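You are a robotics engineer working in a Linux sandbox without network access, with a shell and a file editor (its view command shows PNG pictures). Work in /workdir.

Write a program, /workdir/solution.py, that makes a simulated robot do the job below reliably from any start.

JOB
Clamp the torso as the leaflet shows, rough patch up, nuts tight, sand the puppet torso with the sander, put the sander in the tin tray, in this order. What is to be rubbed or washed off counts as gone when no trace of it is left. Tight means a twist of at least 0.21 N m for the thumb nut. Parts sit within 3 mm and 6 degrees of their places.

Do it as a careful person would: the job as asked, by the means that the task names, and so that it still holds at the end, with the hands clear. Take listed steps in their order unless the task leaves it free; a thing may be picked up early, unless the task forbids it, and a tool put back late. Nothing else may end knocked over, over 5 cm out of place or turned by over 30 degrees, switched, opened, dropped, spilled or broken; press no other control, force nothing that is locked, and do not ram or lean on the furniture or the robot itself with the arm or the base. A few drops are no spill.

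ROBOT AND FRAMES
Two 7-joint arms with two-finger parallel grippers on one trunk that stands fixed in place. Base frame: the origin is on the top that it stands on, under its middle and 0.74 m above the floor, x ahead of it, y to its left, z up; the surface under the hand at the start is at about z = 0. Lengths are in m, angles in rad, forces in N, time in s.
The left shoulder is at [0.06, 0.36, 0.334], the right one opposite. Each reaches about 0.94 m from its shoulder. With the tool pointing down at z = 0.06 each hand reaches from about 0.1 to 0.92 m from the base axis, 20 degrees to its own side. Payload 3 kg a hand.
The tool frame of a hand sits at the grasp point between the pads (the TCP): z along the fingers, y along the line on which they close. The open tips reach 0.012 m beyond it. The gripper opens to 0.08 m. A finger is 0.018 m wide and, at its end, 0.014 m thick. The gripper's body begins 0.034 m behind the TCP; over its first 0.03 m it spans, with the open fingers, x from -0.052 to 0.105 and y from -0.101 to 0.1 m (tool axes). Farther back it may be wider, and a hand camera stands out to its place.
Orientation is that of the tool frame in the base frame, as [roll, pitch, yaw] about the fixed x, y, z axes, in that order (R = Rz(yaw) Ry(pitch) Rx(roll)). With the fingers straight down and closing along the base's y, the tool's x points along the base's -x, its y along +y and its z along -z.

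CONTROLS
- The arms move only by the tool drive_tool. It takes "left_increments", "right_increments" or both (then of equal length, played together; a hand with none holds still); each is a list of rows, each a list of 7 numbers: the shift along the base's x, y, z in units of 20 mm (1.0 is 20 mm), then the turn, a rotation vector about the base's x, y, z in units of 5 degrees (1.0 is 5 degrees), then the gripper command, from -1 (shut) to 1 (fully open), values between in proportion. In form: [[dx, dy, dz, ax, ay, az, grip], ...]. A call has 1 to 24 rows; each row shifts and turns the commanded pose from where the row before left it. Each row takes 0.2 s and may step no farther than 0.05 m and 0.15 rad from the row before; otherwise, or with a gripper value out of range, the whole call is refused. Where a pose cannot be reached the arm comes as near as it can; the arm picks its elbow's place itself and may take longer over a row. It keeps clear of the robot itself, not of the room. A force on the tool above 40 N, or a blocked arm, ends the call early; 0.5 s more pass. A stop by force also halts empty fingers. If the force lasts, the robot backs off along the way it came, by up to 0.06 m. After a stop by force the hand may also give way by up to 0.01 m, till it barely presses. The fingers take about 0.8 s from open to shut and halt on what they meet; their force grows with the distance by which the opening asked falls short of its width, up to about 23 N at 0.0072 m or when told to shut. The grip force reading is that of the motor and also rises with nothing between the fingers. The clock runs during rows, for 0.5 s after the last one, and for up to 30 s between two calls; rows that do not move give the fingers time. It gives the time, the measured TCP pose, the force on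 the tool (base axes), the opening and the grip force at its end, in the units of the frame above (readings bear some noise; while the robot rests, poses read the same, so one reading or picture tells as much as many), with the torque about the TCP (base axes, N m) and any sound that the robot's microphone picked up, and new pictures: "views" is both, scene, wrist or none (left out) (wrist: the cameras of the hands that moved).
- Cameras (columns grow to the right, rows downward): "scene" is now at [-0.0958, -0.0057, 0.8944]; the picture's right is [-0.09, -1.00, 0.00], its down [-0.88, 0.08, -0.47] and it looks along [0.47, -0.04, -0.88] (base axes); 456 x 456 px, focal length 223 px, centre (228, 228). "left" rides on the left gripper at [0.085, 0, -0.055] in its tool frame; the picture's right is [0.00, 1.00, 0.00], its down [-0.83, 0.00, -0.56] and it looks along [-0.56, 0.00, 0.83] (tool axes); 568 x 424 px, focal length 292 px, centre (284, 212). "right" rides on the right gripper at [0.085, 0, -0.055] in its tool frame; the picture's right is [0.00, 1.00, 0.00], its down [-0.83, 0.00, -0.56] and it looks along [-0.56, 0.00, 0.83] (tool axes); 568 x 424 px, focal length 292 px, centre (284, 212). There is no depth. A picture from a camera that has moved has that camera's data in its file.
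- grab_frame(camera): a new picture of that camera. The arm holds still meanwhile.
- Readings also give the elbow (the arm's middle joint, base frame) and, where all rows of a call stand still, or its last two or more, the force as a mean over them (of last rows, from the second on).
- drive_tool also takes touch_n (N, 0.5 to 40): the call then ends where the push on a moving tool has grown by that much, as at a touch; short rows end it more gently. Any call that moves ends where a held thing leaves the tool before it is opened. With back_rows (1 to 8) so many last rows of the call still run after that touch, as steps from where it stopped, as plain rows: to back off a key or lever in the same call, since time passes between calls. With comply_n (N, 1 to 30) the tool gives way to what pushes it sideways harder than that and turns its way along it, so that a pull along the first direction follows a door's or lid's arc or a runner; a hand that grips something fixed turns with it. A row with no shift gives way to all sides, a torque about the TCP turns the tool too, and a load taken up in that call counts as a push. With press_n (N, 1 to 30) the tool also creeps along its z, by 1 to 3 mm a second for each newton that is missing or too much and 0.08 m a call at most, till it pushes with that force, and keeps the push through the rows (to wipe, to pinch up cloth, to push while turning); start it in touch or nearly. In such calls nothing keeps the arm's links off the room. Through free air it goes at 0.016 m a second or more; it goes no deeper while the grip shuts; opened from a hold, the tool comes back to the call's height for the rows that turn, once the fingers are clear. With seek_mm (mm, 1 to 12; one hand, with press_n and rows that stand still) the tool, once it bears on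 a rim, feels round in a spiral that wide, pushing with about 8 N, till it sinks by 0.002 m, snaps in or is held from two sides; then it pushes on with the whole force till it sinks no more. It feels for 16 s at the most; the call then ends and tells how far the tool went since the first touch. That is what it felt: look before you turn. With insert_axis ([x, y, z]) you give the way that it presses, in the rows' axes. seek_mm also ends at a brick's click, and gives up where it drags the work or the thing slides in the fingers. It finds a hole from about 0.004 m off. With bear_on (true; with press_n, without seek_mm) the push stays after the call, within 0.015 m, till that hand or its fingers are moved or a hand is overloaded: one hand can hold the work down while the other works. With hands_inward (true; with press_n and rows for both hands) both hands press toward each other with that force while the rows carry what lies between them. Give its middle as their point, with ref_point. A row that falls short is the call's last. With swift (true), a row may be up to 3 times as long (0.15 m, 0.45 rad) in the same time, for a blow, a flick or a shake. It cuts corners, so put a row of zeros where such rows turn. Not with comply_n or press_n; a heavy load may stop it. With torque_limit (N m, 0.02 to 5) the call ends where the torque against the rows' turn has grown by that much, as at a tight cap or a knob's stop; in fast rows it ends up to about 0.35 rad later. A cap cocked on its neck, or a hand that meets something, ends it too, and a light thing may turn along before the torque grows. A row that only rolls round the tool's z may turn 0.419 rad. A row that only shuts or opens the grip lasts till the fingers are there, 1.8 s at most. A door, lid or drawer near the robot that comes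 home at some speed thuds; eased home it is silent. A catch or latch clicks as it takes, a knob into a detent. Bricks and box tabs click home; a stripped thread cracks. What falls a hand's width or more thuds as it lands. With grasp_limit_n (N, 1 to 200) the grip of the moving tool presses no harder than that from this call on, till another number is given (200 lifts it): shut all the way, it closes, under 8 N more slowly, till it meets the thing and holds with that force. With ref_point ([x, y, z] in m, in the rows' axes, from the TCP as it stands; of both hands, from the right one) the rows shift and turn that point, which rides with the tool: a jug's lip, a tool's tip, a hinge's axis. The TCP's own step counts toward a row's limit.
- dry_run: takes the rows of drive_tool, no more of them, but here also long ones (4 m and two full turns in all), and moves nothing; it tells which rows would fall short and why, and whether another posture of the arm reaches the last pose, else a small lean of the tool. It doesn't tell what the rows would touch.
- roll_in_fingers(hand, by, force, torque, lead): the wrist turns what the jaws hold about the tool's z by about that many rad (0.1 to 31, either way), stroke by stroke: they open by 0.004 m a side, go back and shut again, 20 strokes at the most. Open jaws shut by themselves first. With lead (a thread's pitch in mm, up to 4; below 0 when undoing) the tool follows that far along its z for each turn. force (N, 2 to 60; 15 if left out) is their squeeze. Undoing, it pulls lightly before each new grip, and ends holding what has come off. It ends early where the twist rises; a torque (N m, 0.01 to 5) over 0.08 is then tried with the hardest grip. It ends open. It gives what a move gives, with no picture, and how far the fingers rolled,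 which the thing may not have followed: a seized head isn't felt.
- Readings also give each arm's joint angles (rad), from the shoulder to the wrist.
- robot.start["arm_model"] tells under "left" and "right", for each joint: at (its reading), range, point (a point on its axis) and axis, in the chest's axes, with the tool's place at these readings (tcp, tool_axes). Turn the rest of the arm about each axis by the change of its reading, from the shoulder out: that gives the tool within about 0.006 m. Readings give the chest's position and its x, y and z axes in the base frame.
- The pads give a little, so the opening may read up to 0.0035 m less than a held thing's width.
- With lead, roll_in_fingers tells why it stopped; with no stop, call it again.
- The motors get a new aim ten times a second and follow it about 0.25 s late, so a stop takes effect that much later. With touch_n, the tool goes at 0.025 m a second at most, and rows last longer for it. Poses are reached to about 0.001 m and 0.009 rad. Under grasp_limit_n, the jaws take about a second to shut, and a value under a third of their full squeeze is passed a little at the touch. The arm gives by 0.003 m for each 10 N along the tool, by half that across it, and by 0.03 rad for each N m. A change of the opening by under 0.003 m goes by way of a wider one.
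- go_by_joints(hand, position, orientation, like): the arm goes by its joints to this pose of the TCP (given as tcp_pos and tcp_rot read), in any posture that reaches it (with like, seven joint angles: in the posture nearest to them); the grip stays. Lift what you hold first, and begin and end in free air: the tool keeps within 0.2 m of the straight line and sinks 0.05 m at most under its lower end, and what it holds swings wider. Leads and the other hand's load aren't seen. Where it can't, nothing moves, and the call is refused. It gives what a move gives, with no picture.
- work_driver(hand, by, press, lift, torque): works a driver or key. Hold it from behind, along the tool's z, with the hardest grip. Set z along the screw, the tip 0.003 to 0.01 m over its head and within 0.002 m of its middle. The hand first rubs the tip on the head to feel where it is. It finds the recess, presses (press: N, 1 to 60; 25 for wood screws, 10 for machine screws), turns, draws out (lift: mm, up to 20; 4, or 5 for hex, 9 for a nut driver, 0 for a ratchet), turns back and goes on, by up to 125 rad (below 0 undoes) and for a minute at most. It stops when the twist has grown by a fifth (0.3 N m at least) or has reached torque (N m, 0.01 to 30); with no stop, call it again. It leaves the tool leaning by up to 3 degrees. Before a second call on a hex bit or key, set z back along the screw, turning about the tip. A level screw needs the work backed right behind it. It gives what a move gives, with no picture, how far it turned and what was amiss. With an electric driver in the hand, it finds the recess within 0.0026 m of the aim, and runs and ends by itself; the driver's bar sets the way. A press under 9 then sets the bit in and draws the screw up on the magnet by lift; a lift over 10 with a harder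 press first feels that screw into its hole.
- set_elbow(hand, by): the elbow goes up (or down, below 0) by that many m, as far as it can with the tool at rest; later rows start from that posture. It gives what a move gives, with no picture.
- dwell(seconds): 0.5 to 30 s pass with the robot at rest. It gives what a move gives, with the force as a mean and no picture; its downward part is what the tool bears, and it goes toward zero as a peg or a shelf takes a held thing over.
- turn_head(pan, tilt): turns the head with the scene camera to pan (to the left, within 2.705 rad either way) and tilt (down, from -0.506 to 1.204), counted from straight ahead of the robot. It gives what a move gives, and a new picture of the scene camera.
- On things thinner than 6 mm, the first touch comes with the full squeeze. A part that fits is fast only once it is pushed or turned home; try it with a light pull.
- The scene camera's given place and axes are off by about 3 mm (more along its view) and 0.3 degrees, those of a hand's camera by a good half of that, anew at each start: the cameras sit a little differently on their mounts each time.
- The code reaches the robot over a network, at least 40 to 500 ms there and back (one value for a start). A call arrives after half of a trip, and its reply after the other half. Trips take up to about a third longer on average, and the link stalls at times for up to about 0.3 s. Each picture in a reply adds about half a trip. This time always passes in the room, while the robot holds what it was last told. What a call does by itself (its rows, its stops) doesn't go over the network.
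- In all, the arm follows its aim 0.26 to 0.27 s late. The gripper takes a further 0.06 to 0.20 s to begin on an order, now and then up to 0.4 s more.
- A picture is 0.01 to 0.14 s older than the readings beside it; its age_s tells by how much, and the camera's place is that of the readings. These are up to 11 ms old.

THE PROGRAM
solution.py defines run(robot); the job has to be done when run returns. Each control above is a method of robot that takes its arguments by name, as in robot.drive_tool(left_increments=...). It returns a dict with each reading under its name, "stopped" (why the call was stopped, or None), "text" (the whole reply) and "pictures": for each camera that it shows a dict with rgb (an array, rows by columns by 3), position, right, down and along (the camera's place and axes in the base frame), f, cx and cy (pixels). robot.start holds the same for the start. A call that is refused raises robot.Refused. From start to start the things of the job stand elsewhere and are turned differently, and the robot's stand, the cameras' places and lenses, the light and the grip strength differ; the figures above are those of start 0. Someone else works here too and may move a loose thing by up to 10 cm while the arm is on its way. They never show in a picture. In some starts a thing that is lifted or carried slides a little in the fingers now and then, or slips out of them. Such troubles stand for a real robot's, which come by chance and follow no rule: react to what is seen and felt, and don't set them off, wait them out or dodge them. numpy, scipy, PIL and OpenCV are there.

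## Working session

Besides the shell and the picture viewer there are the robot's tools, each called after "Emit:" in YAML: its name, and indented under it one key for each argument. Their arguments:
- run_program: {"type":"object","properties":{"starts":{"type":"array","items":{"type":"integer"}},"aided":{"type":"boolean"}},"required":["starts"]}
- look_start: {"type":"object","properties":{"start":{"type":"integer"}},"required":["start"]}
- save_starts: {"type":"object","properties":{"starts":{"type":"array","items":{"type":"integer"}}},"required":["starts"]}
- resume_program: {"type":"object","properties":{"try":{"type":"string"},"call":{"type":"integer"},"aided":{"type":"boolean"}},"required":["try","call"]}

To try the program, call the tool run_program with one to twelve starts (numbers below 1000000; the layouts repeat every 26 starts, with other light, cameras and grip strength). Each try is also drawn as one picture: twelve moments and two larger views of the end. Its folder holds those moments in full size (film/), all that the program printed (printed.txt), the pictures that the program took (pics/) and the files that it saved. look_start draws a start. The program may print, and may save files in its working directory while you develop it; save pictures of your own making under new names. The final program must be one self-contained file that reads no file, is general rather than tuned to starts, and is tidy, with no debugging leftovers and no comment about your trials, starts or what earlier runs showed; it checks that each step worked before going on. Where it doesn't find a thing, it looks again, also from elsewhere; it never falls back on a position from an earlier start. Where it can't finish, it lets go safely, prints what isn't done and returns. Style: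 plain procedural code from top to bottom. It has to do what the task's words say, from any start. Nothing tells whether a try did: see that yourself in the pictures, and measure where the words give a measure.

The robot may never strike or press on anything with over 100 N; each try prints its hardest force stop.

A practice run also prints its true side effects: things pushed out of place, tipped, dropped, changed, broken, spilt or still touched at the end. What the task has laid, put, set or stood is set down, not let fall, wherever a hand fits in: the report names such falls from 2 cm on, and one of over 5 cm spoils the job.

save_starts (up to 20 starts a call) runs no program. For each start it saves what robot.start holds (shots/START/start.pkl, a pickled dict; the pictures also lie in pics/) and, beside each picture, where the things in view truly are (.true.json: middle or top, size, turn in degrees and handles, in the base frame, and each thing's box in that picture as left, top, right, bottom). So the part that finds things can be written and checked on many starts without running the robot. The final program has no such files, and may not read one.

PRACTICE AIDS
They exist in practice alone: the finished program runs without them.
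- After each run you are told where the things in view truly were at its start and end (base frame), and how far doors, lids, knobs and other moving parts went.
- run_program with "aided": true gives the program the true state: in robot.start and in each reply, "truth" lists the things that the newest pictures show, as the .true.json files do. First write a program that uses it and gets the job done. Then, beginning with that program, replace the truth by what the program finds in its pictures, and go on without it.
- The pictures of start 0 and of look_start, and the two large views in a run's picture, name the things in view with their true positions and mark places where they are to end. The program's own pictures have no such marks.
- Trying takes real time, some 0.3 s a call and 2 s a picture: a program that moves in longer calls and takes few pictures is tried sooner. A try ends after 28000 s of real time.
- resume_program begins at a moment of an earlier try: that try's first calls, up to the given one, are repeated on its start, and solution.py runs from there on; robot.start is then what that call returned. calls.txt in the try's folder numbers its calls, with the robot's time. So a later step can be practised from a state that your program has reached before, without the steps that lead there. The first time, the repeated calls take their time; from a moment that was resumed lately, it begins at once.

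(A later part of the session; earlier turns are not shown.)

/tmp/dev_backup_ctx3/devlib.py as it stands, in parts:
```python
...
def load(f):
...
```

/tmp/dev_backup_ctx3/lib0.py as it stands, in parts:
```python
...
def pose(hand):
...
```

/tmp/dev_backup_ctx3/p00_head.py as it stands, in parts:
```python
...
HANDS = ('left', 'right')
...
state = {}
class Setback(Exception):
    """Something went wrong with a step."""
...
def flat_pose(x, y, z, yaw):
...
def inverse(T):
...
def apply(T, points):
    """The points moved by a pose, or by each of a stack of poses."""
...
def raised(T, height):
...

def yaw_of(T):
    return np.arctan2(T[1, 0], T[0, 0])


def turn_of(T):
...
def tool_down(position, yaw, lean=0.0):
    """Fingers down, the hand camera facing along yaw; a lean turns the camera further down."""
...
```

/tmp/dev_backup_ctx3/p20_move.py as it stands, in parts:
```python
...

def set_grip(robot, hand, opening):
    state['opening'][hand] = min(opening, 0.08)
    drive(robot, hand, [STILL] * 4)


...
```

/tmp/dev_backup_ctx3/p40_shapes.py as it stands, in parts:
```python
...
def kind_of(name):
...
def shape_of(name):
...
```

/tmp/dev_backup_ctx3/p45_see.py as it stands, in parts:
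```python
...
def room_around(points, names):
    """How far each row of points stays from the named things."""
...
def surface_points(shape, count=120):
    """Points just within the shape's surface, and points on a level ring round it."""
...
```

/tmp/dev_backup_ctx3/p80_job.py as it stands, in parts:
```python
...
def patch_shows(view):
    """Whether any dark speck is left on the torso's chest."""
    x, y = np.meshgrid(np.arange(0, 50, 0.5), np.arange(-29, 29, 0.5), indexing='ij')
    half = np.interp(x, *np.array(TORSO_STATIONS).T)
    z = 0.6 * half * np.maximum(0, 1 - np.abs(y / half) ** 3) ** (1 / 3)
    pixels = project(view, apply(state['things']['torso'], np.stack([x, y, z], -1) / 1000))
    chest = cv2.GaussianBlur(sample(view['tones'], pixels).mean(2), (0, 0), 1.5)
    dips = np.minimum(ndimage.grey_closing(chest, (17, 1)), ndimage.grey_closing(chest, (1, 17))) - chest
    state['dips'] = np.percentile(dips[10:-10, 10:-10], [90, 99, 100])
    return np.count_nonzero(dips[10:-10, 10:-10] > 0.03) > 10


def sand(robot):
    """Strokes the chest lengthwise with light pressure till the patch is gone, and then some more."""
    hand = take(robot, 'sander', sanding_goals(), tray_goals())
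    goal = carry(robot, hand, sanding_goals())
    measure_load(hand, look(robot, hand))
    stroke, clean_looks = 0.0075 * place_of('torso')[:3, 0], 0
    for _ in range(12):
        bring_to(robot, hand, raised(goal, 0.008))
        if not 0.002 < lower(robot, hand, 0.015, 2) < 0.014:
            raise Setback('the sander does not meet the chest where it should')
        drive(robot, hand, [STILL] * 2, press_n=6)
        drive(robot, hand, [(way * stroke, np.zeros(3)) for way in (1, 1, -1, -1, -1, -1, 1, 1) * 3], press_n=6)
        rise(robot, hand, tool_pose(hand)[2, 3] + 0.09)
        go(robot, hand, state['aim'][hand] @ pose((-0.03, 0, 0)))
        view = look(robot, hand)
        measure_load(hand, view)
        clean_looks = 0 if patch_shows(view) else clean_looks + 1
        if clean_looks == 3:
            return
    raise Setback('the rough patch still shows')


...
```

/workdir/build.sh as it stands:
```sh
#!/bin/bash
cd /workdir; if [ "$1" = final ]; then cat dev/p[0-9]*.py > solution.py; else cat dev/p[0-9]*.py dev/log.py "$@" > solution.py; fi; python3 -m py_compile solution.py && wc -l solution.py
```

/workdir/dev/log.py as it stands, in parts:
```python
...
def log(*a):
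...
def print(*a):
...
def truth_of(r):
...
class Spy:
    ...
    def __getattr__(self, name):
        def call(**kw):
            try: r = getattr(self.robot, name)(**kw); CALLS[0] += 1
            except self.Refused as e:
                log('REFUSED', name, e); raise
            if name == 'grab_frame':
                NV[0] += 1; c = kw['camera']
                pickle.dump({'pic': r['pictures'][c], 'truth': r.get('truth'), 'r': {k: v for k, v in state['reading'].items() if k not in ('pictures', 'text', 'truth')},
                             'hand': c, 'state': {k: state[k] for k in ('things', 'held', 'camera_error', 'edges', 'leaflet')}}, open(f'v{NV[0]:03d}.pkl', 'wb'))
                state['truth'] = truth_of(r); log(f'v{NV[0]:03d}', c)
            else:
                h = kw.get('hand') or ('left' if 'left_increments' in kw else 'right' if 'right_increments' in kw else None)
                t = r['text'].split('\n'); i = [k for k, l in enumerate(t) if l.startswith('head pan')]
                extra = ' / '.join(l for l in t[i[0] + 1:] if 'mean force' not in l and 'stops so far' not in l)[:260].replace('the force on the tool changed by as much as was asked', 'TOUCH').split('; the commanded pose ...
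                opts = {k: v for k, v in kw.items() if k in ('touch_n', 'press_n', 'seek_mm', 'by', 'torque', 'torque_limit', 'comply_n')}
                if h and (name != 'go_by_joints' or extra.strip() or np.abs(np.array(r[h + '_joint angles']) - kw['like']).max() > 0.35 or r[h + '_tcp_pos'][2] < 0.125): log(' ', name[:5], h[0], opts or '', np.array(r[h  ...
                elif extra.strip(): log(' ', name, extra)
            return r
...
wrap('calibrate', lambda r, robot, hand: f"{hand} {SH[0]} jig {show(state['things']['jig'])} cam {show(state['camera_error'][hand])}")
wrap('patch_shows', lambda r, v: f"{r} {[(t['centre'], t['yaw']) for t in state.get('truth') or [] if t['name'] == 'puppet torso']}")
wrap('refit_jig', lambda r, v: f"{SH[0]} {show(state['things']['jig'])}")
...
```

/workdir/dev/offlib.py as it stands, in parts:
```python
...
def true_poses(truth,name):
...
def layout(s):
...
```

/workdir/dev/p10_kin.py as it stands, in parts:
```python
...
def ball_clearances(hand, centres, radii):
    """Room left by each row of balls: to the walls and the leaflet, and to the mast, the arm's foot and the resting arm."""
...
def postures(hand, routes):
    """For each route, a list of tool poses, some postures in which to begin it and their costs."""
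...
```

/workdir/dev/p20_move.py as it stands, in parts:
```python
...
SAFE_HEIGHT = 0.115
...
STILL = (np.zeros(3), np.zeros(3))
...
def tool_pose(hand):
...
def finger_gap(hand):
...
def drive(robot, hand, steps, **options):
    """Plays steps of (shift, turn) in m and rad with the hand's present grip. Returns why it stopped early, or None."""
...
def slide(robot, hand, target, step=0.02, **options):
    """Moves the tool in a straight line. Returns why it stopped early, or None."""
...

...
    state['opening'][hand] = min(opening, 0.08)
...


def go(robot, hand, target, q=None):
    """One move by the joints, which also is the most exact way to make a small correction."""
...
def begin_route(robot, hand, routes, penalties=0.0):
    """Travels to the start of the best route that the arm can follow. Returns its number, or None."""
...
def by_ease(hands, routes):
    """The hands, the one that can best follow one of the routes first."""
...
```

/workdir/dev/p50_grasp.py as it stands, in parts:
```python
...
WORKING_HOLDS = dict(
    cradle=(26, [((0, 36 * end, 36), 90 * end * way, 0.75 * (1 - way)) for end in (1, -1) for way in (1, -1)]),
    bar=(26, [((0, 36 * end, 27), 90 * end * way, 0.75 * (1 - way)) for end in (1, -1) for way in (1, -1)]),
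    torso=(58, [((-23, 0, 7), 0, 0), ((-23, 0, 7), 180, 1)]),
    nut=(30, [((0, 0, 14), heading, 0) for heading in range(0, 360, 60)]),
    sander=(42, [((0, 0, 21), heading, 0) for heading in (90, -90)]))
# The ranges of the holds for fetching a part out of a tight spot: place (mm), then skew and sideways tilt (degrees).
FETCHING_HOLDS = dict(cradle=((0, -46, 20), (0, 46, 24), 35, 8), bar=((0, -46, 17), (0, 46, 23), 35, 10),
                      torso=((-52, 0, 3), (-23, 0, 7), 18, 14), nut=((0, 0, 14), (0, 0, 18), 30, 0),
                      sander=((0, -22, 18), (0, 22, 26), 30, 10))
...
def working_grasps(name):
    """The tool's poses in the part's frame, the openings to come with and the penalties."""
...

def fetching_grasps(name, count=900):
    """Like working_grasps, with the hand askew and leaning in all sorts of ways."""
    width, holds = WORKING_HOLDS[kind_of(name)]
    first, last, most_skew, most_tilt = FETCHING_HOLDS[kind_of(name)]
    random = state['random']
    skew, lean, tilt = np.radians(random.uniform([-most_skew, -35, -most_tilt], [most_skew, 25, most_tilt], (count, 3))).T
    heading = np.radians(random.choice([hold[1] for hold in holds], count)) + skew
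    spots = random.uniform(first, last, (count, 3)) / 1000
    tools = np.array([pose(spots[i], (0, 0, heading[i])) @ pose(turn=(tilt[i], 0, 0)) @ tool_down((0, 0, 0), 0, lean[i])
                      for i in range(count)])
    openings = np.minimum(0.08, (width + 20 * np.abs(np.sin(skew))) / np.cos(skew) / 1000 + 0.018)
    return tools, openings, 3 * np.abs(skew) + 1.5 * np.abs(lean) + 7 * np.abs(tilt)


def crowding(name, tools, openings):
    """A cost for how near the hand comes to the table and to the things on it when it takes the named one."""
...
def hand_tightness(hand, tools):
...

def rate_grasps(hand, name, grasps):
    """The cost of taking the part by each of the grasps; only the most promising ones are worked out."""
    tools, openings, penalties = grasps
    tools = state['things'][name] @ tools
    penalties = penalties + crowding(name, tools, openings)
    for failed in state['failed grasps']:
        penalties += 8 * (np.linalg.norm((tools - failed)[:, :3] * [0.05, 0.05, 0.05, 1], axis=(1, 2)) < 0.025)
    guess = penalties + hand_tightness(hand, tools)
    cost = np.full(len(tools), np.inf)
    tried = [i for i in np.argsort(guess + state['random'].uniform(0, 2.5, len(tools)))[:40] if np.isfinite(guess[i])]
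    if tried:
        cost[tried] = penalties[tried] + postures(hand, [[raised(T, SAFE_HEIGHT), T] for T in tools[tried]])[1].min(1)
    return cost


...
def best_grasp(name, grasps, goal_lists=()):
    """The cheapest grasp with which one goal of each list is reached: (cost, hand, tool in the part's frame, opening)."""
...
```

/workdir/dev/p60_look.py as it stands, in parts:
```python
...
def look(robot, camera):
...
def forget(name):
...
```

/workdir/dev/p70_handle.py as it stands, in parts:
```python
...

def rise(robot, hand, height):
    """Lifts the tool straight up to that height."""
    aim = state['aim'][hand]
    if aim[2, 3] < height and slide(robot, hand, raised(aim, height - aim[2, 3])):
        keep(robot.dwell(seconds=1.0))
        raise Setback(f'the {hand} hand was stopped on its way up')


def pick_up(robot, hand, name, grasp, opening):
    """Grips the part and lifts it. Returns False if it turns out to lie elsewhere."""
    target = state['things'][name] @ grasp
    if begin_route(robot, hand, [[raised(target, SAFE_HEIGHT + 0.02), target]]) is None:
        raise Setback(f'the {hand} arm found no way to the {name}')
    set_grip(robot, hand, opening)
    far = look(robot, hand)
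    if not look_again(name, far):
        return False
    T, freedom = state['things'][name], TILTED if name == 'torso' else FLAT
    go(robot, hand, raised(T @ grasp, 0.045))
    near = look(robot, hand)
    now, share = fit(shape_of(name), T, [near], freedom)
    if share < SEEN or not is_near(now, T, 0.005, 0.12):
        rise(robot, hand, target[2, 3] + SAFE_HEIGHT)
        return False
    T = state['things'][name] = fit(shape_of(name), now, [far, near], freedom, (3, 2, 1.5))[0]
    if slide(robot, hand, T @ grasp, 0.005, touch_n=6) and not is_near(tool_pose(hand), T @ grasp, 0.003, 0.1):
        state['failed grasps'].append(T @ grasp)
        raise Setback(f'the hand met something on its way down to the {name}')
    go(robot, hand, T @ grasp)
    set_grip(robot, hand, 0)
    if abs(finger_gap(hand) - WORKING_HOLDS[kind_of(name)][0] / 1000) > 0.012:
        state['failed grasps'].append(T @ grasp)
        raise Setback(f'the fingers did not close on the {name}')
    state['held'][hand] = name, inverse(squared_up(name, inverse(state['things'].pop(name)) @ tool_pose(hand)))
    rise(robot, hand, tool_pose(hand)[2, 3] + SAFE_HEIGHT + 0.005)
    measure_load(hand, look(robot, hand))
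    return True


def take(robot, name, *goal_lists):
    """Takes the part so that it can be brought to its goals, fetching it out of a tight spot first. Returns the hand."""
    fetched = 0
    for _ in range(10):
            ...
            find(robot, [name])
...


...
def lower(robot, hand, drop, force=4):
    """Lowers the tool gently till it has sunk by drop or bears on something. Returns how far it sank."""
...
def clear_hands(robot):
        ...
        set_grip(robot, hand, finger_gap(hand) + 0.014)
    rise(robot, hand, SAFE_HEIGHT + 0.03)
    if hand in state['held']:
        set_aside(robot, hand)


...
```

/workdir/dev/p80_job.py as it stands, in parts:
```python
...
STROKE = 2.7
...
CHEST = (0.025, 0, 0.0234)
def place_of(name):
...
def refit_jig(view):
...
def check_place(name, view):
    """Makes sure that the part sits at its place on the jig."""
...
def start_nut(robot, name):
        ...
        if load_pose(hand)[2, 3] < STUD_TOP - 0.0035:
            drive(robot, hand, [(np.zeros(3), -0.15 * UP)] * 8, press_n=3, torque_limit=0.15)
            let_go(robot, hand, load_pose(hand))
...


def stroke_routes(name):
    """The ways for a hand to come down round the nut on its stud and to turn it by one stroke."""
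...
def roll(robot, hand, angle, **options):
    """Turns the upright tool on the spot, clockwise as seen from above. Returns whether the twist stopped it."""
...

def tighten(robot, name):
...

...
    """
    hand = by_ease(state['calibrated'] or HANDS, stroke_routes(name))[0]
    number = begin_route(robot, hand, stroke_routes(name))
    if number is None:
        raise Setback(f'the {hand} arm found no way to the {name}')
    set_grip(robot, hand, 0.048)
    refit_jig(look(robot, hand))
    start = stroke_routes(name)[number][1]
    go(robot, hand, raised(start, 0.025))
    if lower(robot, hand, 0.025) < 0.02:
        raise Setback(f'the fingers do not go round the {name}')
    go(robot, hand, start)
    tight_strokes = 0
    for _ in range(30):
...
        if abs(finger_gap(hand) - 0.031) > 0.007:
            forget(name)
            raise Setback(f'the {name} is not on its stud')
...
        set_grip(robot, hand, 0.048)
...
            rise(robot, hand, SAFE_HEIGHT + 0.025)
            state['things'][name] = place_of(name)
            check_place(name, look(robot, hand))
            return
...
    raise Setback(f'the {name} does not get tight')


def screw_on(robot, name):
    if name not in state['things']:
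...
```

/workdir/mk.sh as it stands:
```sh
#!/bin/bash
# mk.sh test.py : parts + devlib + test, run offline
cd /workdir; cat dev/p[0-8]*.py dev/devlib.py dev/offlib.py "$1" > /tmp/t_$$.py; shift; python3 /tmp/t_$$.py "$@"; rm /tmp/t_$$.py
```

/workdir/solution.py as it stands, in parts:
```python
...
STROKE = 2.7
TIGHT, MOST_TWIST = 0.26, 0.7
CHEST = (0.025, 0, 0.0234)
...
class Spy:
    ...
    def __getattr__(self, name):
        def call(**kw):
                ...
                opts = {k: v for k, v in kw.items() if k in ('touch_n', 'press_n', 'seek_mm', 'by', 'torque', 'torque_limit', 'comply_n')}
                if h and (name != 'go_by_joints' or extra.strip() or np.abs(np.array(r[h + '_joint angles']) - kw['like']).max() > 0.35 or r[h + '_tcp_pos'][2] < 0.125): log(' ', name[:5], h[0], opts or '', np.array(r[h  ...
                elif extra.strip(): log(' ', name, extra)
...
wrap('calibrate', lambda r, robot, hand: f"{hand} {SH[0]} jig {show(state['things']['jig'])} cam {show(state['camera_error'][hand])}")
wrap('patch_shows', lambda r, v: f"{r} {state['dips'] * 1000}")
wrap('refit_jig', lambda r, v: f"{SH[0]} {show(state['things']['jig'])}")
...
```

Emit:
resume_program:
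  try: "042_start0"
  call: 525
  aided: true

```text
start 0: the program ran to its end; ended at 1018 s after 98 calls; force stops 0; side effects: jig block is still touched; picture: runs/047_start0/film.png
truly, at the start (base frame, m): waist cradle middle [0.262, 0.109, 0.017], turned -71.0 degrees; puppet torso middle [0.419, 0.271, 0.031], turned -96.0 degrees; clamp bar middle [0.151, -0.12, 0.013], turned 132.0 degrees; thumb nut middle [0.195, 0.037, 0.009], turned -43.0 degrees; thumb nut middle [0.197, -0.289, 0.009], turned 11.0 degrees; sander middle [0.24, -0.214, 0.016], turned 145.0 degrees; jig tray top [0.386, -0.406, 0.004], turned -67.0 degrees; leaflet middle [0.623, -0.128, 0.133], turned -98.0 degrees; tin tray middle [0.386, -0.406, 0.009], turned -67.0 degrees; torso rest middle [0.419, 0.272, 0.014], turned -96.0 degrees
truly, at the end (base frame, m): waist cradle middle [0.357, -0.011, 0.035], turned -100.0 degrees; puppet torso middle [0.349, -0.057, 0.052], turned -100.0 degrees; clamp bar middle [0.357, -0.011, 0.065], turned 81.0 degrees; thumb nut middle [0.315, -0.004, 0.086], turned -101.0 degrees; thumb nut middle [0.398, -0.017, 0.086], turned -158.0 degrees; sander middle [0.349, -0.051, 0.181], turned 171.0 degrees; jig tray top [0.386, -0.406, 0.004], turned -67.0 degrees; leaflet middle [0.623, -0.128, 0.133], turned -98.0 degrees; torso rest middle [0.419, 0.272, 0.014], turned -96.0 degrees; tin tray middle [0.386, -0.406, 0.009], turned -67.0 degrees
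3 [27.7 -1.7 96.3] [-1.2  0.1  4. ] [(array([4.4, 0. ]), -99.0, 0)] True [ 16.5  68.4 117.3] [ 5.1  0.3 53. ] 0.98
3 [27.9  0.  96.2] [-1.1 -0.5  3.2] [(array([4.4, 0. ]), -99.0, 0)] False [0.  2.3 7.3] [ 5.2  0.3 53.2] 0.97
3 [27.1 -0.7 96.4] [-1.2  0.5  3.4] [(array([4.4, 0. ]), -99.0, 0)] False [0.  1.  3.7] [ 5.1  0.3 53. ] 0.96
3 [26.5 -0.5 96.2] [-2.5 -0.8  3.9] [(array([4.4, 0. ]), -99.0, 0)] False [0.  4.7 9.4] [ 5.1  0.4 53.1] 0.94
3 [27.  -0.4 96.2] [-1.2 -0.7  3.7] [(array([4.4, 0. ]), -99.0, 0)] False [0.  1.4 8.5] [ 5.   0.4 52.9] 0.94
4 [27.4 -0.6 96.4] [-1.2  0.   3.3] [(array([4.4, 0. ]), -100.0, 0)] False [0.  1.8 5.7] [ 5.1  0.5 52.9] 0.99
4 [26.7 -1.3 96.2] [-1.6 -0.4  3.8] [(array([4.4, 0. ]), -100.0, 0)] False [0.  2.5 8.3] [ 4.9  0.5 53. ] 0.96
6 [25.6 -1.4 96.1] [-1.   0.3  5.4] [(array([ 3.4, -0.1]), -100.0, 0)] False [ 0.   4.5 10.9] [ 4.8  0.5 53.1] 0.96
6 [25.6 -0.9 96.2] [-2.3  0.3  6.3] [(array([ 3.4, -0.1]), -100.0, 0)] False [0.  4.1 8.1] [ 4.7  0.5 52.9] 0.96
6 [26.8 -0.9 96.2] [-1.7 -0.1  4.1] [(array([ 3.4, -0.1]), -100.0, 0)] False [ 0.   3.2 10.6] [ 4.7  0.5 53. ] 0.96
9 [25.3 -0.8 96.2] [-4.  -1.5  9.3] [(array([1.3, 0.5]), -100.0, 0)] False [ 0.   4.8 10.3] [ 2.6  0.5 53. ] 0.92
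9 [24.8 -0.9 96.1] [-3.4 -1.2  9.3] [(array([ 1.4, -0.4]), -100.0, 0)] False [ 0.   6.1 12.3] [ 2.6  0.5 53. ] 0.96
```

```bash
cd /workdir && python3 - <<'EOF'
s=open('dev/p80_job.py').read()
a=s.index('def tighten(robot, name):'); b=s.index('def screw_on(robot, name):')
new='''def tighten(robot, name):
    """Turns the nut stroke by stroke till two strokes in a row have met more twist than the job asks for.

    Two last strokes then draw it up till the fingers slip on it.
    """
    hand = by_ease(state['calibrated'] or HANDS, stroke_routes(name))[0]
    number = begin_route(robot, hand, stroke_routes(name))
    if number is None:
        raise Setback(f'the {hand} arm found no way to the {name}')
    set_grip(robot, hand, 0.048)
    refit_jig(look(robot, hand))
    start = stroke_routes(name)[number][1]
    go(robot, hand, raised(start, 0.025))
    if lower(robot, hand, 0.025) < 0.02:
        raise Setback(f'the fingers do not go round the {name}')
    go(robot, hand, start)
    tight_strokes = 0
    for _ in range(30):
        set_grip(robot, hand, 0, NUT_SQUEEZE)
        if abs(finger_gap(hand) - 0.031) > 0.007:
            forget(name)
            raise Setback(f'the {name} is not on its stud')
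        stopped = roll(robot, hand, STROKE, torque_limit=TIGHT if tight_strokes < 2 else MOST_TWIST)
        tight_strokes = tight_strokes + 1 if stopped or tight_strokes >= 2 else 0
        set_grip(robot, hand, 0.048)
        if tight_strokes == 4:
            rise(robot, hand, SAFE_HEIGHT + 0.025)
            state['things'][name] = place_of(name)
            check_place(name, look(robot, hand))
            return
        roll(robot, hand, -turn_of(inverse(start) @ tool_pose(hand))[2])
    raise Setback(f'the {name} does not get tight')


'''
s=s[:a]+new+s[b:]
s=s.replace("TIGHT, MOST_TWIST = 0.26, 0.7","TIGHT, MOST_TWIST, NUT_SQUEEZE = 0.25, 0.7, 33")
s=s.replace("press_n=6","press_n=3")
s=s.replace("    state['dips'] = np.percentile(dips[10:-10, 10:-10], [90, 99, 100])\n","")
open('dev/p80_job.py','w').write(s)
s=open('dev/p20_move.py').read()
s=s.replace('''def set_grip(robot, hand, opening):
    state['opening'][hand] = min(opening, 0.08)
    drive(robot, hand, [STILL] * 4)
''','''def set_grip(robot, hand, opening, squeeze=200):
    state['opening'][hand] = min(opening, 0.08)
    drive(robot, hand, [STILL] * 4, grasp_limit_n=squeeze)
''')
open('dev/p20_move.py','w').write(s)
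s=open('dev/log.py').read()
s=s.replace('''f"{r} {state['dips'] * 1000}"''','''f"{r} {[(t['centre'], t['yaw']) for t in state.get('truth') or [] if t['name'] == 'puppet torso']}"''')
s=s.replace('''r[h + '_gripper_force']] if''','''r[h + '_gripper_force'], [t['yaw'] for t in truth_of(r) if t['name'] == 'thumb nut' and t['centre'][2] > 0.05]] if''')
open('dev/log.py','w').write(s)
EOF
grep -h "PRINT" runs/035_*/log.txt runs/040_*/log.txt | grep -v "clamped and sanded" | cut -d' ' -f3- | sort | uniq -c | sort -rn | head -30; ls dev/t3*.py; cat dev/t33.py | head -40
```

```text
     10 Setback in "lay the torso in the cradle": the torso is not seen in the fingers as it should be
      7 Setback in "lay the torso in the cradle": there is no free place for the torso
      6 Setback in "start the second nut": the left arm found no way to the second nut
      6 Setback in "let go safely": there is no free place for the torso
      6 Setback in "lay the torso in the cradle": the torso has slid so far in the fingers that the hand would meet the studs
      5 Setback in "put the bar over the torso": no hand can take the bar where it lies
      4 Setback in "lay the torso in the cradle": the torso slipped out of the fingers
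      4 Not done: lay the torso in the cradle; put the bar over the torso; start the first nut; run the first nut down; start the second nut; run the second nut down; tighten the first nut; tighten the second nut; sand the rough patch; put the sander in the tray; take the hands clear
      3 Setback in "let go safely": the torso is not seen in the fingers as it should be
      2 Setback in "screw the first nut on": the left arm found no way to the first nut
      2 Setback in "let go safely": the right arm found no way to bring the torso
      1 Setback in "tighten the first nut": turning the nut was cut short: the force on the tool passed its limit at 40 N (the readings are from after the stop); the commanded pose is now the measured one
      1 Setback in "screw the first nut on": the first nut does not sit at its place
      1 Setback in "screw the first nut on": the first nut does not get tight
      1 Setback in "run the second nut down": turning the nut was cut short: the force on the tool passed its limit at 40 N (the readings are from after the stop); the commanded pose is now the measured one
      1 Setback in "put the cradle on the studs": the cradle slipped out of the fingers
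      1 Setback in "put the bar over the torso": the left arm found no way to the bar
      1 Setback in "put the bar over the torso": the bar slipped out of the fingers
      1 Setback in "lay the torso in the cradle": the right arm found no way to bring the torso
      1 Setback in "lay the torso in the cradle": the place to set it down is not free
      1 Not done: start the second nut; run the second nut down; tighten the first nut; tighten the second nut; sand the rough patch; put the sander in the tray; take the hands clear
      1 Not done: put the bar over the torso; start the first nut; run the first nut down; start the second nut; run the second nut down; tighten the first nut; tighten the second nut; sand the rough patch; put the sander in the tray; take the hands clear
dev/t3.py
dev/t30.py
dev/t31.py
dev/t32.py
dev/t33.py
dev/t34.py
import sys
np.set_printoptions(precision=1,suppress=True)
rng=np.random.default_rng(1)
SL=sorted([(x, z, turn) for x in (0,-0.007,0.007,-0.014,0.014) for z in (0, 0.007) for turn in (0,-0.2,0.2,-0.4,0.4)],key=lambda s:np.linalg.norm(np.array(s)*[1,1,0.03]))
SL=[pose((x,0,z),(0,t,0)) for x,z,t in SL]
def measure(view, name, in_hand, factor, n=len(SL)):
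    shape, freedom = shape_of(name), (0.004, 0.003, 0.004, 0.1, 0.1, 0.1)
    small=shrunk(view,factor); out=[]
    for sl in SL[:n]:
        T,share=fit(shape, view['tool'] @ sl @ in_hand, [small], freedom, (10,7,5,3,2,1.5)); out.append((share,inverse(view['tool'])@T))
    return out
for f in ['runs/035_start2/v019.pkl','runs/035_start2/v020.pkl','runs/035_start7/v023.pkl','runs/035_start7/v027.pkl','runs/035_start12/v023.pkl','runs/035_start12/v025.pkl']:
  for factor in (2,4):
    v=restore(f); hand=v['camera']; name,H=state['held'][hand]
    t=[t for t in v['truth'] if t['name']=='puppet torso'][0]
    t0=time.time(); out=measure(v,name,H,factor); print(f,factor,round(time.time()-t0,1), t['centre'],t['yaw'],t['tilt'], 'first',round(out[0][0],2))
    for i in np.argsort([-o[0] for o in out])[:4]:
        T=v['tool']@out[i][1]
        print('  ',i,round(out[i][0],2),show(out[i][1]@inverse(H)),(T[:3,3]-t['centre'])*1000, round(np.degrees(yaw_of(T))), round(np.degrees(np.arccos(T[2,2]))))
```

```bash
cd /workdir && grep -n "slipped" -B3 -A6 runs/035_start*/log.txt runs/040_start*/log.txt | grep "slipped\|search\|drive" | grep -v "search.*0\.[45]" | cut -c6-175 | head -50; python3 - <<'EOF'
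import pickle
TT=pickle.load(open('dev/TT.pk','rb'))
import numpy as np
for n in ('waist cradle','clamp bar','puppet torso','thumb nut','sander','tin tray'):
    P=np.array([t['centre'][:2] for s in range(26) for t in TT[s] if t['name']==n]); print(n,P.min(0),P.max(0))
EOF
```

```text
035_start3/log.txt-62-[82]   drive r  [337.7 327.5  28.3] F [-0.6  0.   0.2] gap 59.9  
035_start3/log.txt-63-[83]   drive r  [338.8 329.  150.2] F [0.3 0.6 0.7] gap 0.0 heard: thud / stopped in row 6 (right hand): the held thing left the tool 
035_start3/log.txt:64:[83] PRINT Setback in "lay the torso in the cradle": the torso slipped out of the fingers
035_start3/log.txt-65-[84]   drive l  [361.6 566.6 716.4] F [-0.1 -0.2  1.3] gap 80.0  
035_start3/log.txt-66-[85]   drive r  [338.7 328.9 150. ] F [0.3 0.  0. ] gap 14.2  
035_start3/log.txt-181-[211]   drive l  [  70.9 -178.    19. ] F [ 1.1 -0.5  0.8] gap 25.7  
035_start3/log.txt-182-[212]   drive l  [  68.9 -175.6  124.2] F [-1.   0.8  0.1] gap 0.0 stopped in row 6 (left hand): the held thing left the tool 
035_start3/log.txt:183:[212] PRINT Setback in "put the bar over the torso": the bar slipped out of the fingers
035_start3/log.txt-184-[213]   drive l  [  69.  -175.6  124.1] F [0.3 0.3 0.7] gap 14.0  
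035_start3/log.txt-185-[214]   drive l  [  68.1 -175.9  145.9] F [ 0.5  0.7 -0.3] gap 14.0  
035_start3/log.txt-186-[215]   drive r  [ 387.1 -523.8  716.3] F [-0.1 -0.4  0.4] gap 41.9  
035_start3/log.txt-188-[222] search bar 0.98 [  98.8 -204.9    0. ] r[  -0.    -0.  -142.6] 
035_start4/log.txt-116-[140]   drive r  [ 629.7 -334.    28.3] F [-0.3 -0.1 -0.4] gap 57.4  
035_start4/log.txt-117-[141]   drive r  [ 629.5 -333.9  134.1] F [ 0.5 -0.7  0.4] gap 0.0 stopped in row 6 (right hand): the held thing left the tool 
035_start4/log.txt:118:[141] PRINT Setback in "lay the torso in the cradle": the torso slipped out of the fingers
035_start4/log.txt-119-[142]   drive l  [383.3 189.2 716. ] F [ 0.2  0.8 -0.1] gap 79.7  
035_start4/log.txt-120-[143]   drive r  [ 628.9 -333.6  132.5] F [0.1 0.7 0.8] gap 14.0  
035_start4/log.txt-121-[144]   drive r  [ 628.5 -334.6  145.2] F [ 0.6 -0.8  0.4] gap 14.0  
035_start4/log.txt-123-[148] search torso 0.94 [ 617.5 -322.    22.7] r[  4.1  -1.7 129.1] 
035_start4/log.txt-163-[190]   drive r  [ 601.5 -312.2   29.1] F [ 0.3  0.5 -0.3] gap 57.2  
035_start4/log.txt-164-[191]   drive r  [ 601.8 -313.8  148.6] F [ 0.6  0.4 -0.7] gap 0.0 heard: thud / stopped in row 7 (right hand): the held thing left the tool 
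035_start4/log.txt:165:[191] PRINT Setback in "lay the torso in the cradle": the torso slipped out of the fingers
035_start4/log.txt-167-[192]   drive l  [383.3 189.2 716. ] F [ 0.6 -0.4 -0.8] gap 79.7  
035_start4/log.txt-168-[193]   drive r  [ 601.8 -313.8  148.6] F [ 0.1 -0.5 -0.2] gap 14.3  
040_start7/log.txt-98-[128]   drive r  [228.9  99.   27.6] F [-0.1  0.3  0.8] gap 56.8  
040_start7/log.txt-99-[129]   drive r  [230.1  99.1 147.1] F [ 0.  -0.2 -0.9] gap 0.0 stopped in row 6 (right hand): the held thing left the tool 
040_start7/log.txt:100:[129] PRINT Setback in "lay the torso in the cradle": the torso slipped out of the fingers
040_start7/log.txt-101-[130]   drive r  [230.1  99.1 147.1] F [-0.1 -0.1  0.6] gap 13.9  
040_start7/log.txt-103-[134] search torso 0.96 [223.3  98.2  23.3] r[ 1.7 -2.2 88.3] 
040_start7/log.txt-105-[137]   drive r  [223.   75.1 164.6] F [ 0.3  0.  -0.6] gap 75.8  
040_start9/log.txt-31-[35]   drive l  [408.8 107.   36.3] F [-0.3  0.2 -0.2] gap 25.8  
040_start9/log.txt-32-[36]   drive l  [408.2 106.6 155.9] F [0.2 1.1 0.4] gap 0.0 stopped in row 7 (left hand): the held thing left the tool 
040_start9/log.txt:33:[36] PRINT Setback in "put the cradle on the studs": the cradle slipped out of the fingers
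040_start9/log.txt-34-[37]   drive l  [408.2 106.5 155.9] F [0.3 0.  0.3] gap 14.1  
040_start9/log.txt-36-[41] search cradle 1.0 [380.3 131.7   0. ] r[  -0.    -0.  -138.1] 
040_start9/log.txt-38-[44]   drive l  [404.3 104.3 170.8] F [-0.4  0.4 -0.4] gap 44.1  
waist cradle [ 0.078 -0.126] [0.384 0.132]
clamp bar [ 0.108 -0.483] [ 0.434 -0.103]
puppet torso [0.06 0.12] [0.612 0.409]
thumb nut [ 0.004 -0.527] [0.541 0.037]
sander [ 0.142 -0.432] [ 0.511 -0.059]
tin tray [ 0.266 -0.57 ] [ 0.616 -0.288]
```

```bash
cd /workdir && cat > dev/t35.py <<'EOF'
import sys
np.set_printoptions(precision=0,suppress=True)
rng=np.random.default_rng(3)
name=sys.argv[1]; z=0.023 if name=='torso' else 0
def fetch2(name,count,skews,leans,tilts):
    width, holds = WORKING_HOLDS[kind_of(name)]
    first, last, most_skew, most_tilt = FETCHING_HOLDS[kind_of(name)]
    random = state['random']
    skew, lean, tilt = np.radians(random.uniform([-most_skew-skews, leans[0], -most_tilt-tilts], [most_skew+skews, leans[1], most_tilt+tilts], (count, 3))).T
    heading = np.radians(random.choice([hold[1] for hold in holds], count)) + skew
    spots = random.uniform(first, last, (count, 3)) / 1000
    tools = np.array([pose(spots[i], (0, 0, heading[i])) @ pose(turn=(tilt[i], 0, 0)) @ tool_down((0, 0, 0), 0, lean[i]) for i in range(count)])
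    openings = np.minimum(0.08, (width + 20 * np.abs(np.sin(skew))) / np.cos(skew) / 1000 + 0.018)
    return tools, openings, 3 * np.abs(skew) + 1.5 * np.abs(lean) + 7 * np.abs(tilt)
res=[]
for k in range(int(sys.argv[2])):
    s=int(rng.integers(26)); layout(s)
    T0=true_poses(TT[s],name)[int(rng.integers(2)) if name=='nut' else 0]
    while True:
        T=flat_pose(*(T0[:2,3]+rng.normal(0,0.035,2)),z,yaw_of(T0)+rng.normal(0,0.4))
        P=apply(T,shape_of(name)['vertices'])
        if min(np.linalg.norm(P[:,:2]-c,axis=1).min()-r for c,r in (((0.06,0.36),0.09),((0.06,-0.36),0.09),((0,0),0.05)))>0 and all(((P-p)@n).min()>0 for p,n in state['edges']): break
    state['things']={name:T}
    a=best_grasp(name,working_grasps(name))[0]
    b=c=0
    if a>4:
        b=best_grasp(name,fetching_grasps(name))[0]
        if b>10: c=best_grasp(name,fetch2(name,3000,12,(-60,30),0))[0]
    res.append((a,b,c))
    if b>10: print(s,T[:2,3]*1000,round(np.degrees(yaw_of(T))),np.round([a,b,c],1),flush=True)
res=np.array(res); print(name,'n',len(res),'working ok',(res[:,0]<=4).sum(),'fetch inf',np.isinf(res[:,1]).sum(),'wide inf',np.isinf(res[:,2]).sum())
EOF
(./mk.sh dev/t35.py bar 70 > /tmp/a.txt; ./mk.sh dev/t35.py cradle 50 >> /tmp/a.txt;  ./mk.sh dev/t35.py sander 50 >> /tmp/a.txt) & (./mk.sh dev/t35.py nut 70 > /tmp/b.txt; ./mk.sh dev/t35.py torso 70 >> /tmp/b.txt); wait; cat /tmp/a.txt /tmp/b.txt
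```

```text
bar n 70 working ok 44 fetch inf 0 wide inf 0
cradle n 50 working ok 44 fetch inf 0 wide inf 0
2 [ 573. -108.] 85 [inf inf inf]
sander n 50 working ok 31 fetch inf 1 wide inf 1
1 [ 121. -245.] 165 [inf inf inf]
4 [ 233. -402.] -50 [inf inf inf]
13 [ 139. -259.] -37 [inf inf inf]
nut n 70 working ok 35 fetch inf 3 wide inf 3
25 [ 77. 189.] -130 [inf inf  9.]
24 [ 58. 221.] -160 [inf inf inf]
24 [ 32. 174.] -162 [inf inf  8.]
17 [305. 224.] 76 [inf inf  8.]
12 [160. 277.] 34 [inf inf inf]
torso n 70 working ok 53 fetch inf 5 wide inf 2
```

```bash
cd /workdir && cat > dev/t36.py <<'EOF'
import sys
np.set_printoptions(precision=2,suppress=True)
exec(open('dev/t35.py').read().split('def fetch2')[1].split('res=[]')[0].join(['def fetch2','']))
cases=[(1,'nut',121,-245,165),(4,'nut',233,-402,-50),(13,'nut',139,-259,-37),(24,'torso',58,221,-160),(12,'torso',160,277,34),(17,'torso',305,224,76),(3,'bar',98.8,-204.9,-142.6),(3,'bar',158,-275,-142.6),(9,'nut',226,-376,154)]
for s,name,x,y,yaw in cases:
    layout(s); T=flat_pose(x/1000,y/1000,0.023*(name=='torso'),np.radians(yaw)); state['things']={name:T}
    g=fetch2(name,6000,12,(-65,30),0); tools=T@g[0]; cr=crowding(name,tools,g[1])
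    for hand in HANDS:
        ht=hand_tightness(hand,tools); ok=np.flatnonzero(np.isfinite(cr+ht))
        ok=ok[np.argsort((cr+ht+g[2])[ok]+np.random.uniform(0,4,len(ok)))][:300]
        if not len(ok): print(s,name,hand,'no hand pose',np.isfinite(cr).sum()); continue
        c2=postures(hand,[[raised(t,SAFE_HEIGHT),t] for t in tools[ok]])[1].min(1)
        c1=postures(hand,[[t] for t in tools[ok]])[1].min(1)
        c3=postures(hand,[[t@pose((0,0,-0.1)),t] for t in tools[ok]])[1].min(1)
        i=c2.argmin()
        print(s,name,hand,'hand ok',np.isfinite(cr+ht).sum(),'| end',np.isfinite(c1).sum(),round(c1.min(),1),'| vertical',np.isfinite(c2).sum(),round(c2.min(),1),'z',tools[ok][i][:3,2],'| along tool',np.isfinite(c3).sum(),round(c3.min(),1),flush=True)
EOF
./mk.sh dev/t36.py
```

```text
1 nut left hand ok 7 | end 7 5.4 | vertical 0 inf z [-0.3  -0.36 -0.88] | along tool 7 5.4
1 nut right hand ok 7 | end 7 7.1 | vertical 0 inf z [-0.05 -0.46 -0.89] | along tool 0 inf
4 nut left hand ok 897 | end 24 4.9 | vertical 0 inf z [-0.28 -0.08 -0.96] | along tool 19 5.0
4 nut right hand ok 960 | end 300 1.2 | vertical 4 9.1 z [ 0.05  0.02 -1.  ] | along tool 43 3.0
13 nut left no hand pose 3704
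13 nut right no hand pose 3704
24 torso left no hand pose 2245
24 torso right no hand pose 2245
12 torso left no hand pose 2245
12 torso right no hand pose 2245
17 torso left no hand pose 2245
17 torso right no hand pose 2245
3 bar left hand ok 373 | end 289 0.9 | vertical 162 1.3 z [ 0.02 -0.38 -0.93] | along tool 234 1.0
3 bar right hand ok 551 | end 271 1.1 | vertical 19 3.8 z [-0.16  0.03 -0.99] | along tool 37 3.1
3 bar left hand ok 4 | end 4 4.7 | vertical 0 inf z [ 0.02 -0.38 -0.93] | along tool 4 4.7
3 bar right hand ok 4 | end 4 6.0 | vertical 0 inf z [ 0.02 -0.38 -0.93] | along tool 0 inf
9 nut left hand ok 603 | end 174 3.7 | vertical 55 4.8 z [-0.44 -0.16 -0.88] | along tool 127 3.7
9 nut right hand ok 604 | end 299 1.7 | vertical 0 inf z [-0.38  0.23 -0.9 ] | along tool 17 4.1
```

```bash
cd /workdir && cp -r dev /tmp/dev_backup_ctx4 && python3 - <<'EOF'
def sub(f, *pairs):
    s=open(f).read()
    for a,b in pairs:
        assert s.count(a)==1, (f,a,s.count(a))
        s=s.replace(a,b)
    open(f,'w').write(s)
sub('dev/p00_head.py', ('''def yaw_of(T):''','''def backed(tool, height):
    """The tool drawn back along its own axis till it is that much higher."""
    return tool @ pose((0, 0, height / min(tool[2, 2], -0.6)))


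def yaw_of(T):'''))
sub('dev/p50_grasp.py',
 ("(0, 46, 24), 35, 8)","(0, 46, 24), 42, 8)"),("(0, 46, 23), 35, 10)","(0, 46, 23), 42, 10)"),("(-23, 0, 7), 18, 14)","(-23, 0, 7), 22, 14)"),
 ("def fetching_grasps(name, count=900):","def fetching_grasps(name, count=2500):"),
 ("[-most_skew, -35, -most_tilt]","[-most_skew, -50, -most_tilt]"),
 ('''    penalties = penalties + crowding(name, tools, openings)
''','''    penalties = penalties + np.maximum(crowding(name, tools, openings), crowding(name, tools @ pose((0, 0, -0.03)), openings))
'''),
 ('''    tried = [i for i in np.argsort(guess + state['random'].uniform(0, 2.5, len(tools)))[:40] if np.isfinite(guess[i])]
    if tried:
        cost[tried] = penalties[tried] + postures(hand, [[raised(T, SAFE_HEIGHT), T] for T in tools[tried]])[1].min(1)
''','''    for count, jitter in ((40, 2.5), (120, 8)):
        tried = [i for i in np.argsort(guess + state['random'].uniform(0, jitter, len(tools)))[:count] if np.isfinite(guess[i])]
        if tried and cost.min() > 6:
            cost[tried] = penalties[tried] + postures(hand, [approach(T) for T in tools[tried]])[1].min(1)
            guess[tried] = np.inf
'''),
 ('''def rate_grasps(hand''','''def approach(tool):
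    return [backed(tool, SAFE_HEIGHT + 0.01), tool]


def rate_grasps(hand'''))
sub('dev/p70_handle.py',
 ('''def rise(robot, hand, height):
    """Lifts the tool straight up to that height."""
    aim = state['aim'][hand]
    if aim[2, 3] < height and slide(robot, hand, raised(aim, height - aim[2, 3])):''',
  '''def rise(robot, hand, height, way=raised):
    """Lifts the tool to that height, straight up or backed along its axis."""
    aim = state['aim'][hand]
    if aim[2, 3] < height and slide(robot, hand, way(aim, height - aim[2, 3])):'''),
 ("[[raised(target, SAFE_HEIGHT + 0.02), target]]","[approach(target)]"),
 ("go(robot, hand, raised(T @ grasp, 0.045))","go(robot, hand, backed(T @ grasp, 0.045))"),
 ("rise(robot, hand, target[2, 3] + SAFE_HEIGHT)\n","rise(robot, hand, target[2, 3] + SAFE_HEIGHT, backed)\n"),
 ("rise(robot, hand, tool_pose(hand)[2, 3] + SAFE_HEIGHT + 0.005)","rise(robot, hand, tool_pose(hand)[2, 3] + SAFE_HEIGHT + 0.005, backed)"),
 ("    rise(robot, hand, SAFE_HEIGHT + 0.03)\n","    rise(robot, hand, SAFE_HEIGHT + 0.03, raised if hand in state['held'] else backed)\n"),
 ('''            forget(name)
            raise Setback(f'no hand can take the {name} where it lies')
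''','''            drag_out(robot, name)
            continue
'''),
 ('''def take(robot, name, *goal_lists):''','''def drag_out(robot, name):
    """Draws a part that no hand can grip into the open with the shut fingertips."""
    T, random = state['things'][name], state['random']
    points = apply(T, surface_points(shape_of(name), 400)[0])
    tops = points[points[:, 2] > points[:, 2].max() - 0.003]
    shifts = [0.045 * np.array([np.cos(angle), np.sin(angle), 0]) for angle in np.arange(16) * np.pi / 8]
    moved = points + np.array(shifts)[:, None]
    room = np.minimum(*ball_clearances('left', moved, 0)) + room_around(moved, state['things'].keys() - {name, 'rest'}).clip(-1, 0.01) * 5
    shift = shifts[room.argmax()]
    tools = np.array([pose(spot) @ tool_down((0, 0, 0), yaw, lean) @ pose((0, 0, -0.012))
                      for spot, (yaw, lean) in zip(random.choice(tops, 1500), random.uniform([-np.pi, -0.5], [np.pi, 0.4], (1500, 2)))])
    cost = crowding(name, tools, np.zeros(len(tools))) + hand_tightness('left', tools) + 50 * np.linalg.norm(tools[:, :2, 3] - T[:2, 3], axis=1)
    best = np.argsort(cost + random.uniform(0, 3, len(cost)))[:min(80, np.isfinite(cost).sum())]
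    routes = [[*approach(tool), pose(shift) @ tool] for tool in tools[best]]
    forget(name)
    for hand in by_ease(HANDS, routes) if routes else ():
        number = begin_route(robot, hand, routes, cost[best])
        if number is not None:
            set_grip(robot, hand, 0)
            go(robot, hand, backed(routes[number][1], 0.02))
            if slide(robot, hand, backed(routes[number][1], -0.008), 0.003, touch_n=2):
                drive(robot, hand, [STILL] * 2 + [(shift / 12, np.zeros(3))] * 12, press_n=4)
            rise(robot, hand, SAFE_HEIGHT + 0.03, backed)
            return
    raise Setback(f'no hand gets at the {name} where it lies')


def take(robot, name, *goal_lists):'''))
EOF
cat > dev/t36.py <<'EOF'
np.set_printoptions(precision=2,suppress=True)
cases=[(1,'nut',121,-245,165),(4,'nut',233,-402,-50),(13,'nut',139,-259,-37),(24,'torso',58,221,-160),(12,'torso',160,277,34),(25,'torso',77,189,-130),(24,'torso',32,174,-162),(3,'bar',98.8,-204.9,-142.6),(3,'bar',158,-275,-142.6),(9,'nut',226,-376,154)]
def begin_route(robot,hand,routes,pen=0):
    c=postures(hand,routes)[1].min(1)+pen; i=c.argmin(); print('   drag',hand,len(routes),round(c.min(),1),routes[i][1][:3,3]*1000,routes[i][1][:3,2],(routes[i][2]-routes[i][1])[:3,3]*1000)
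for s,name,x,y,yaw in cases:
    layout(s); T=flat_pose(x/1000,y/1000,0.023*(name=='torso'),np.radians(yaw)); state['things']={name:T}; state['last places']={}
    t=time.time(); r=best_grasp(name,fetching_grasps(name)); print(s,name,x,y,round(r[0],1),r[1],round(time.time()-t,1),flush=True)
    if r[0]>12:
        try: drag_out(None,name)
        except Setback as e: pass
EOF
./mk.sh dev/t36.py
```

```text
1 nut 121 -245 7.3 left 1.3
4 nut 233 -402 5.8 right 4.1
13 nut 139 -259 inf left 0.7
   drag left 28 6.4 [ 148.27 -245.46   26.25] [-0.28 -0.35 -0.89] [31.82 31.82  0.  ]
   drag right 28 inf [ 148.27 -245.46   26.25] [-0.28 -0.35 -0.89] [31.82 31.82  0.  ]
24 torso 58 221 inf left 0.6
   drag right 80 4.0 [ 48.94 195.19  55.59] [-0.18  0.37 -0.91] [ 17.22 -41.57   0.  ]
   drag left 80 inf [ 46.14 192.01  55.63] [-0.11  0.28 -0.95] [ 17.22 -41.57   0.  ]
12 torso 160 277 inf left 0.6
   drag right 77 4.4 [197.15 272.49  55.16] [-0.18  0.36 -0.92] [ 31.82 -31.82   0.  ]
   drag left 77 inf [176.63 262.31  55.02] [-0.18  0.41 -0.9 ] [ 31.82 -31.82   0.  ]
25 torso 77 189 5.7 right 1.3
24 torso 32 174 7.5 right 1.7
3 bar 98.8 -204.9 3.4 left 4.3
3 bar 158 -275 9.6 left 1.0
9 nut 226 -376 4.6 left 3.7
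```

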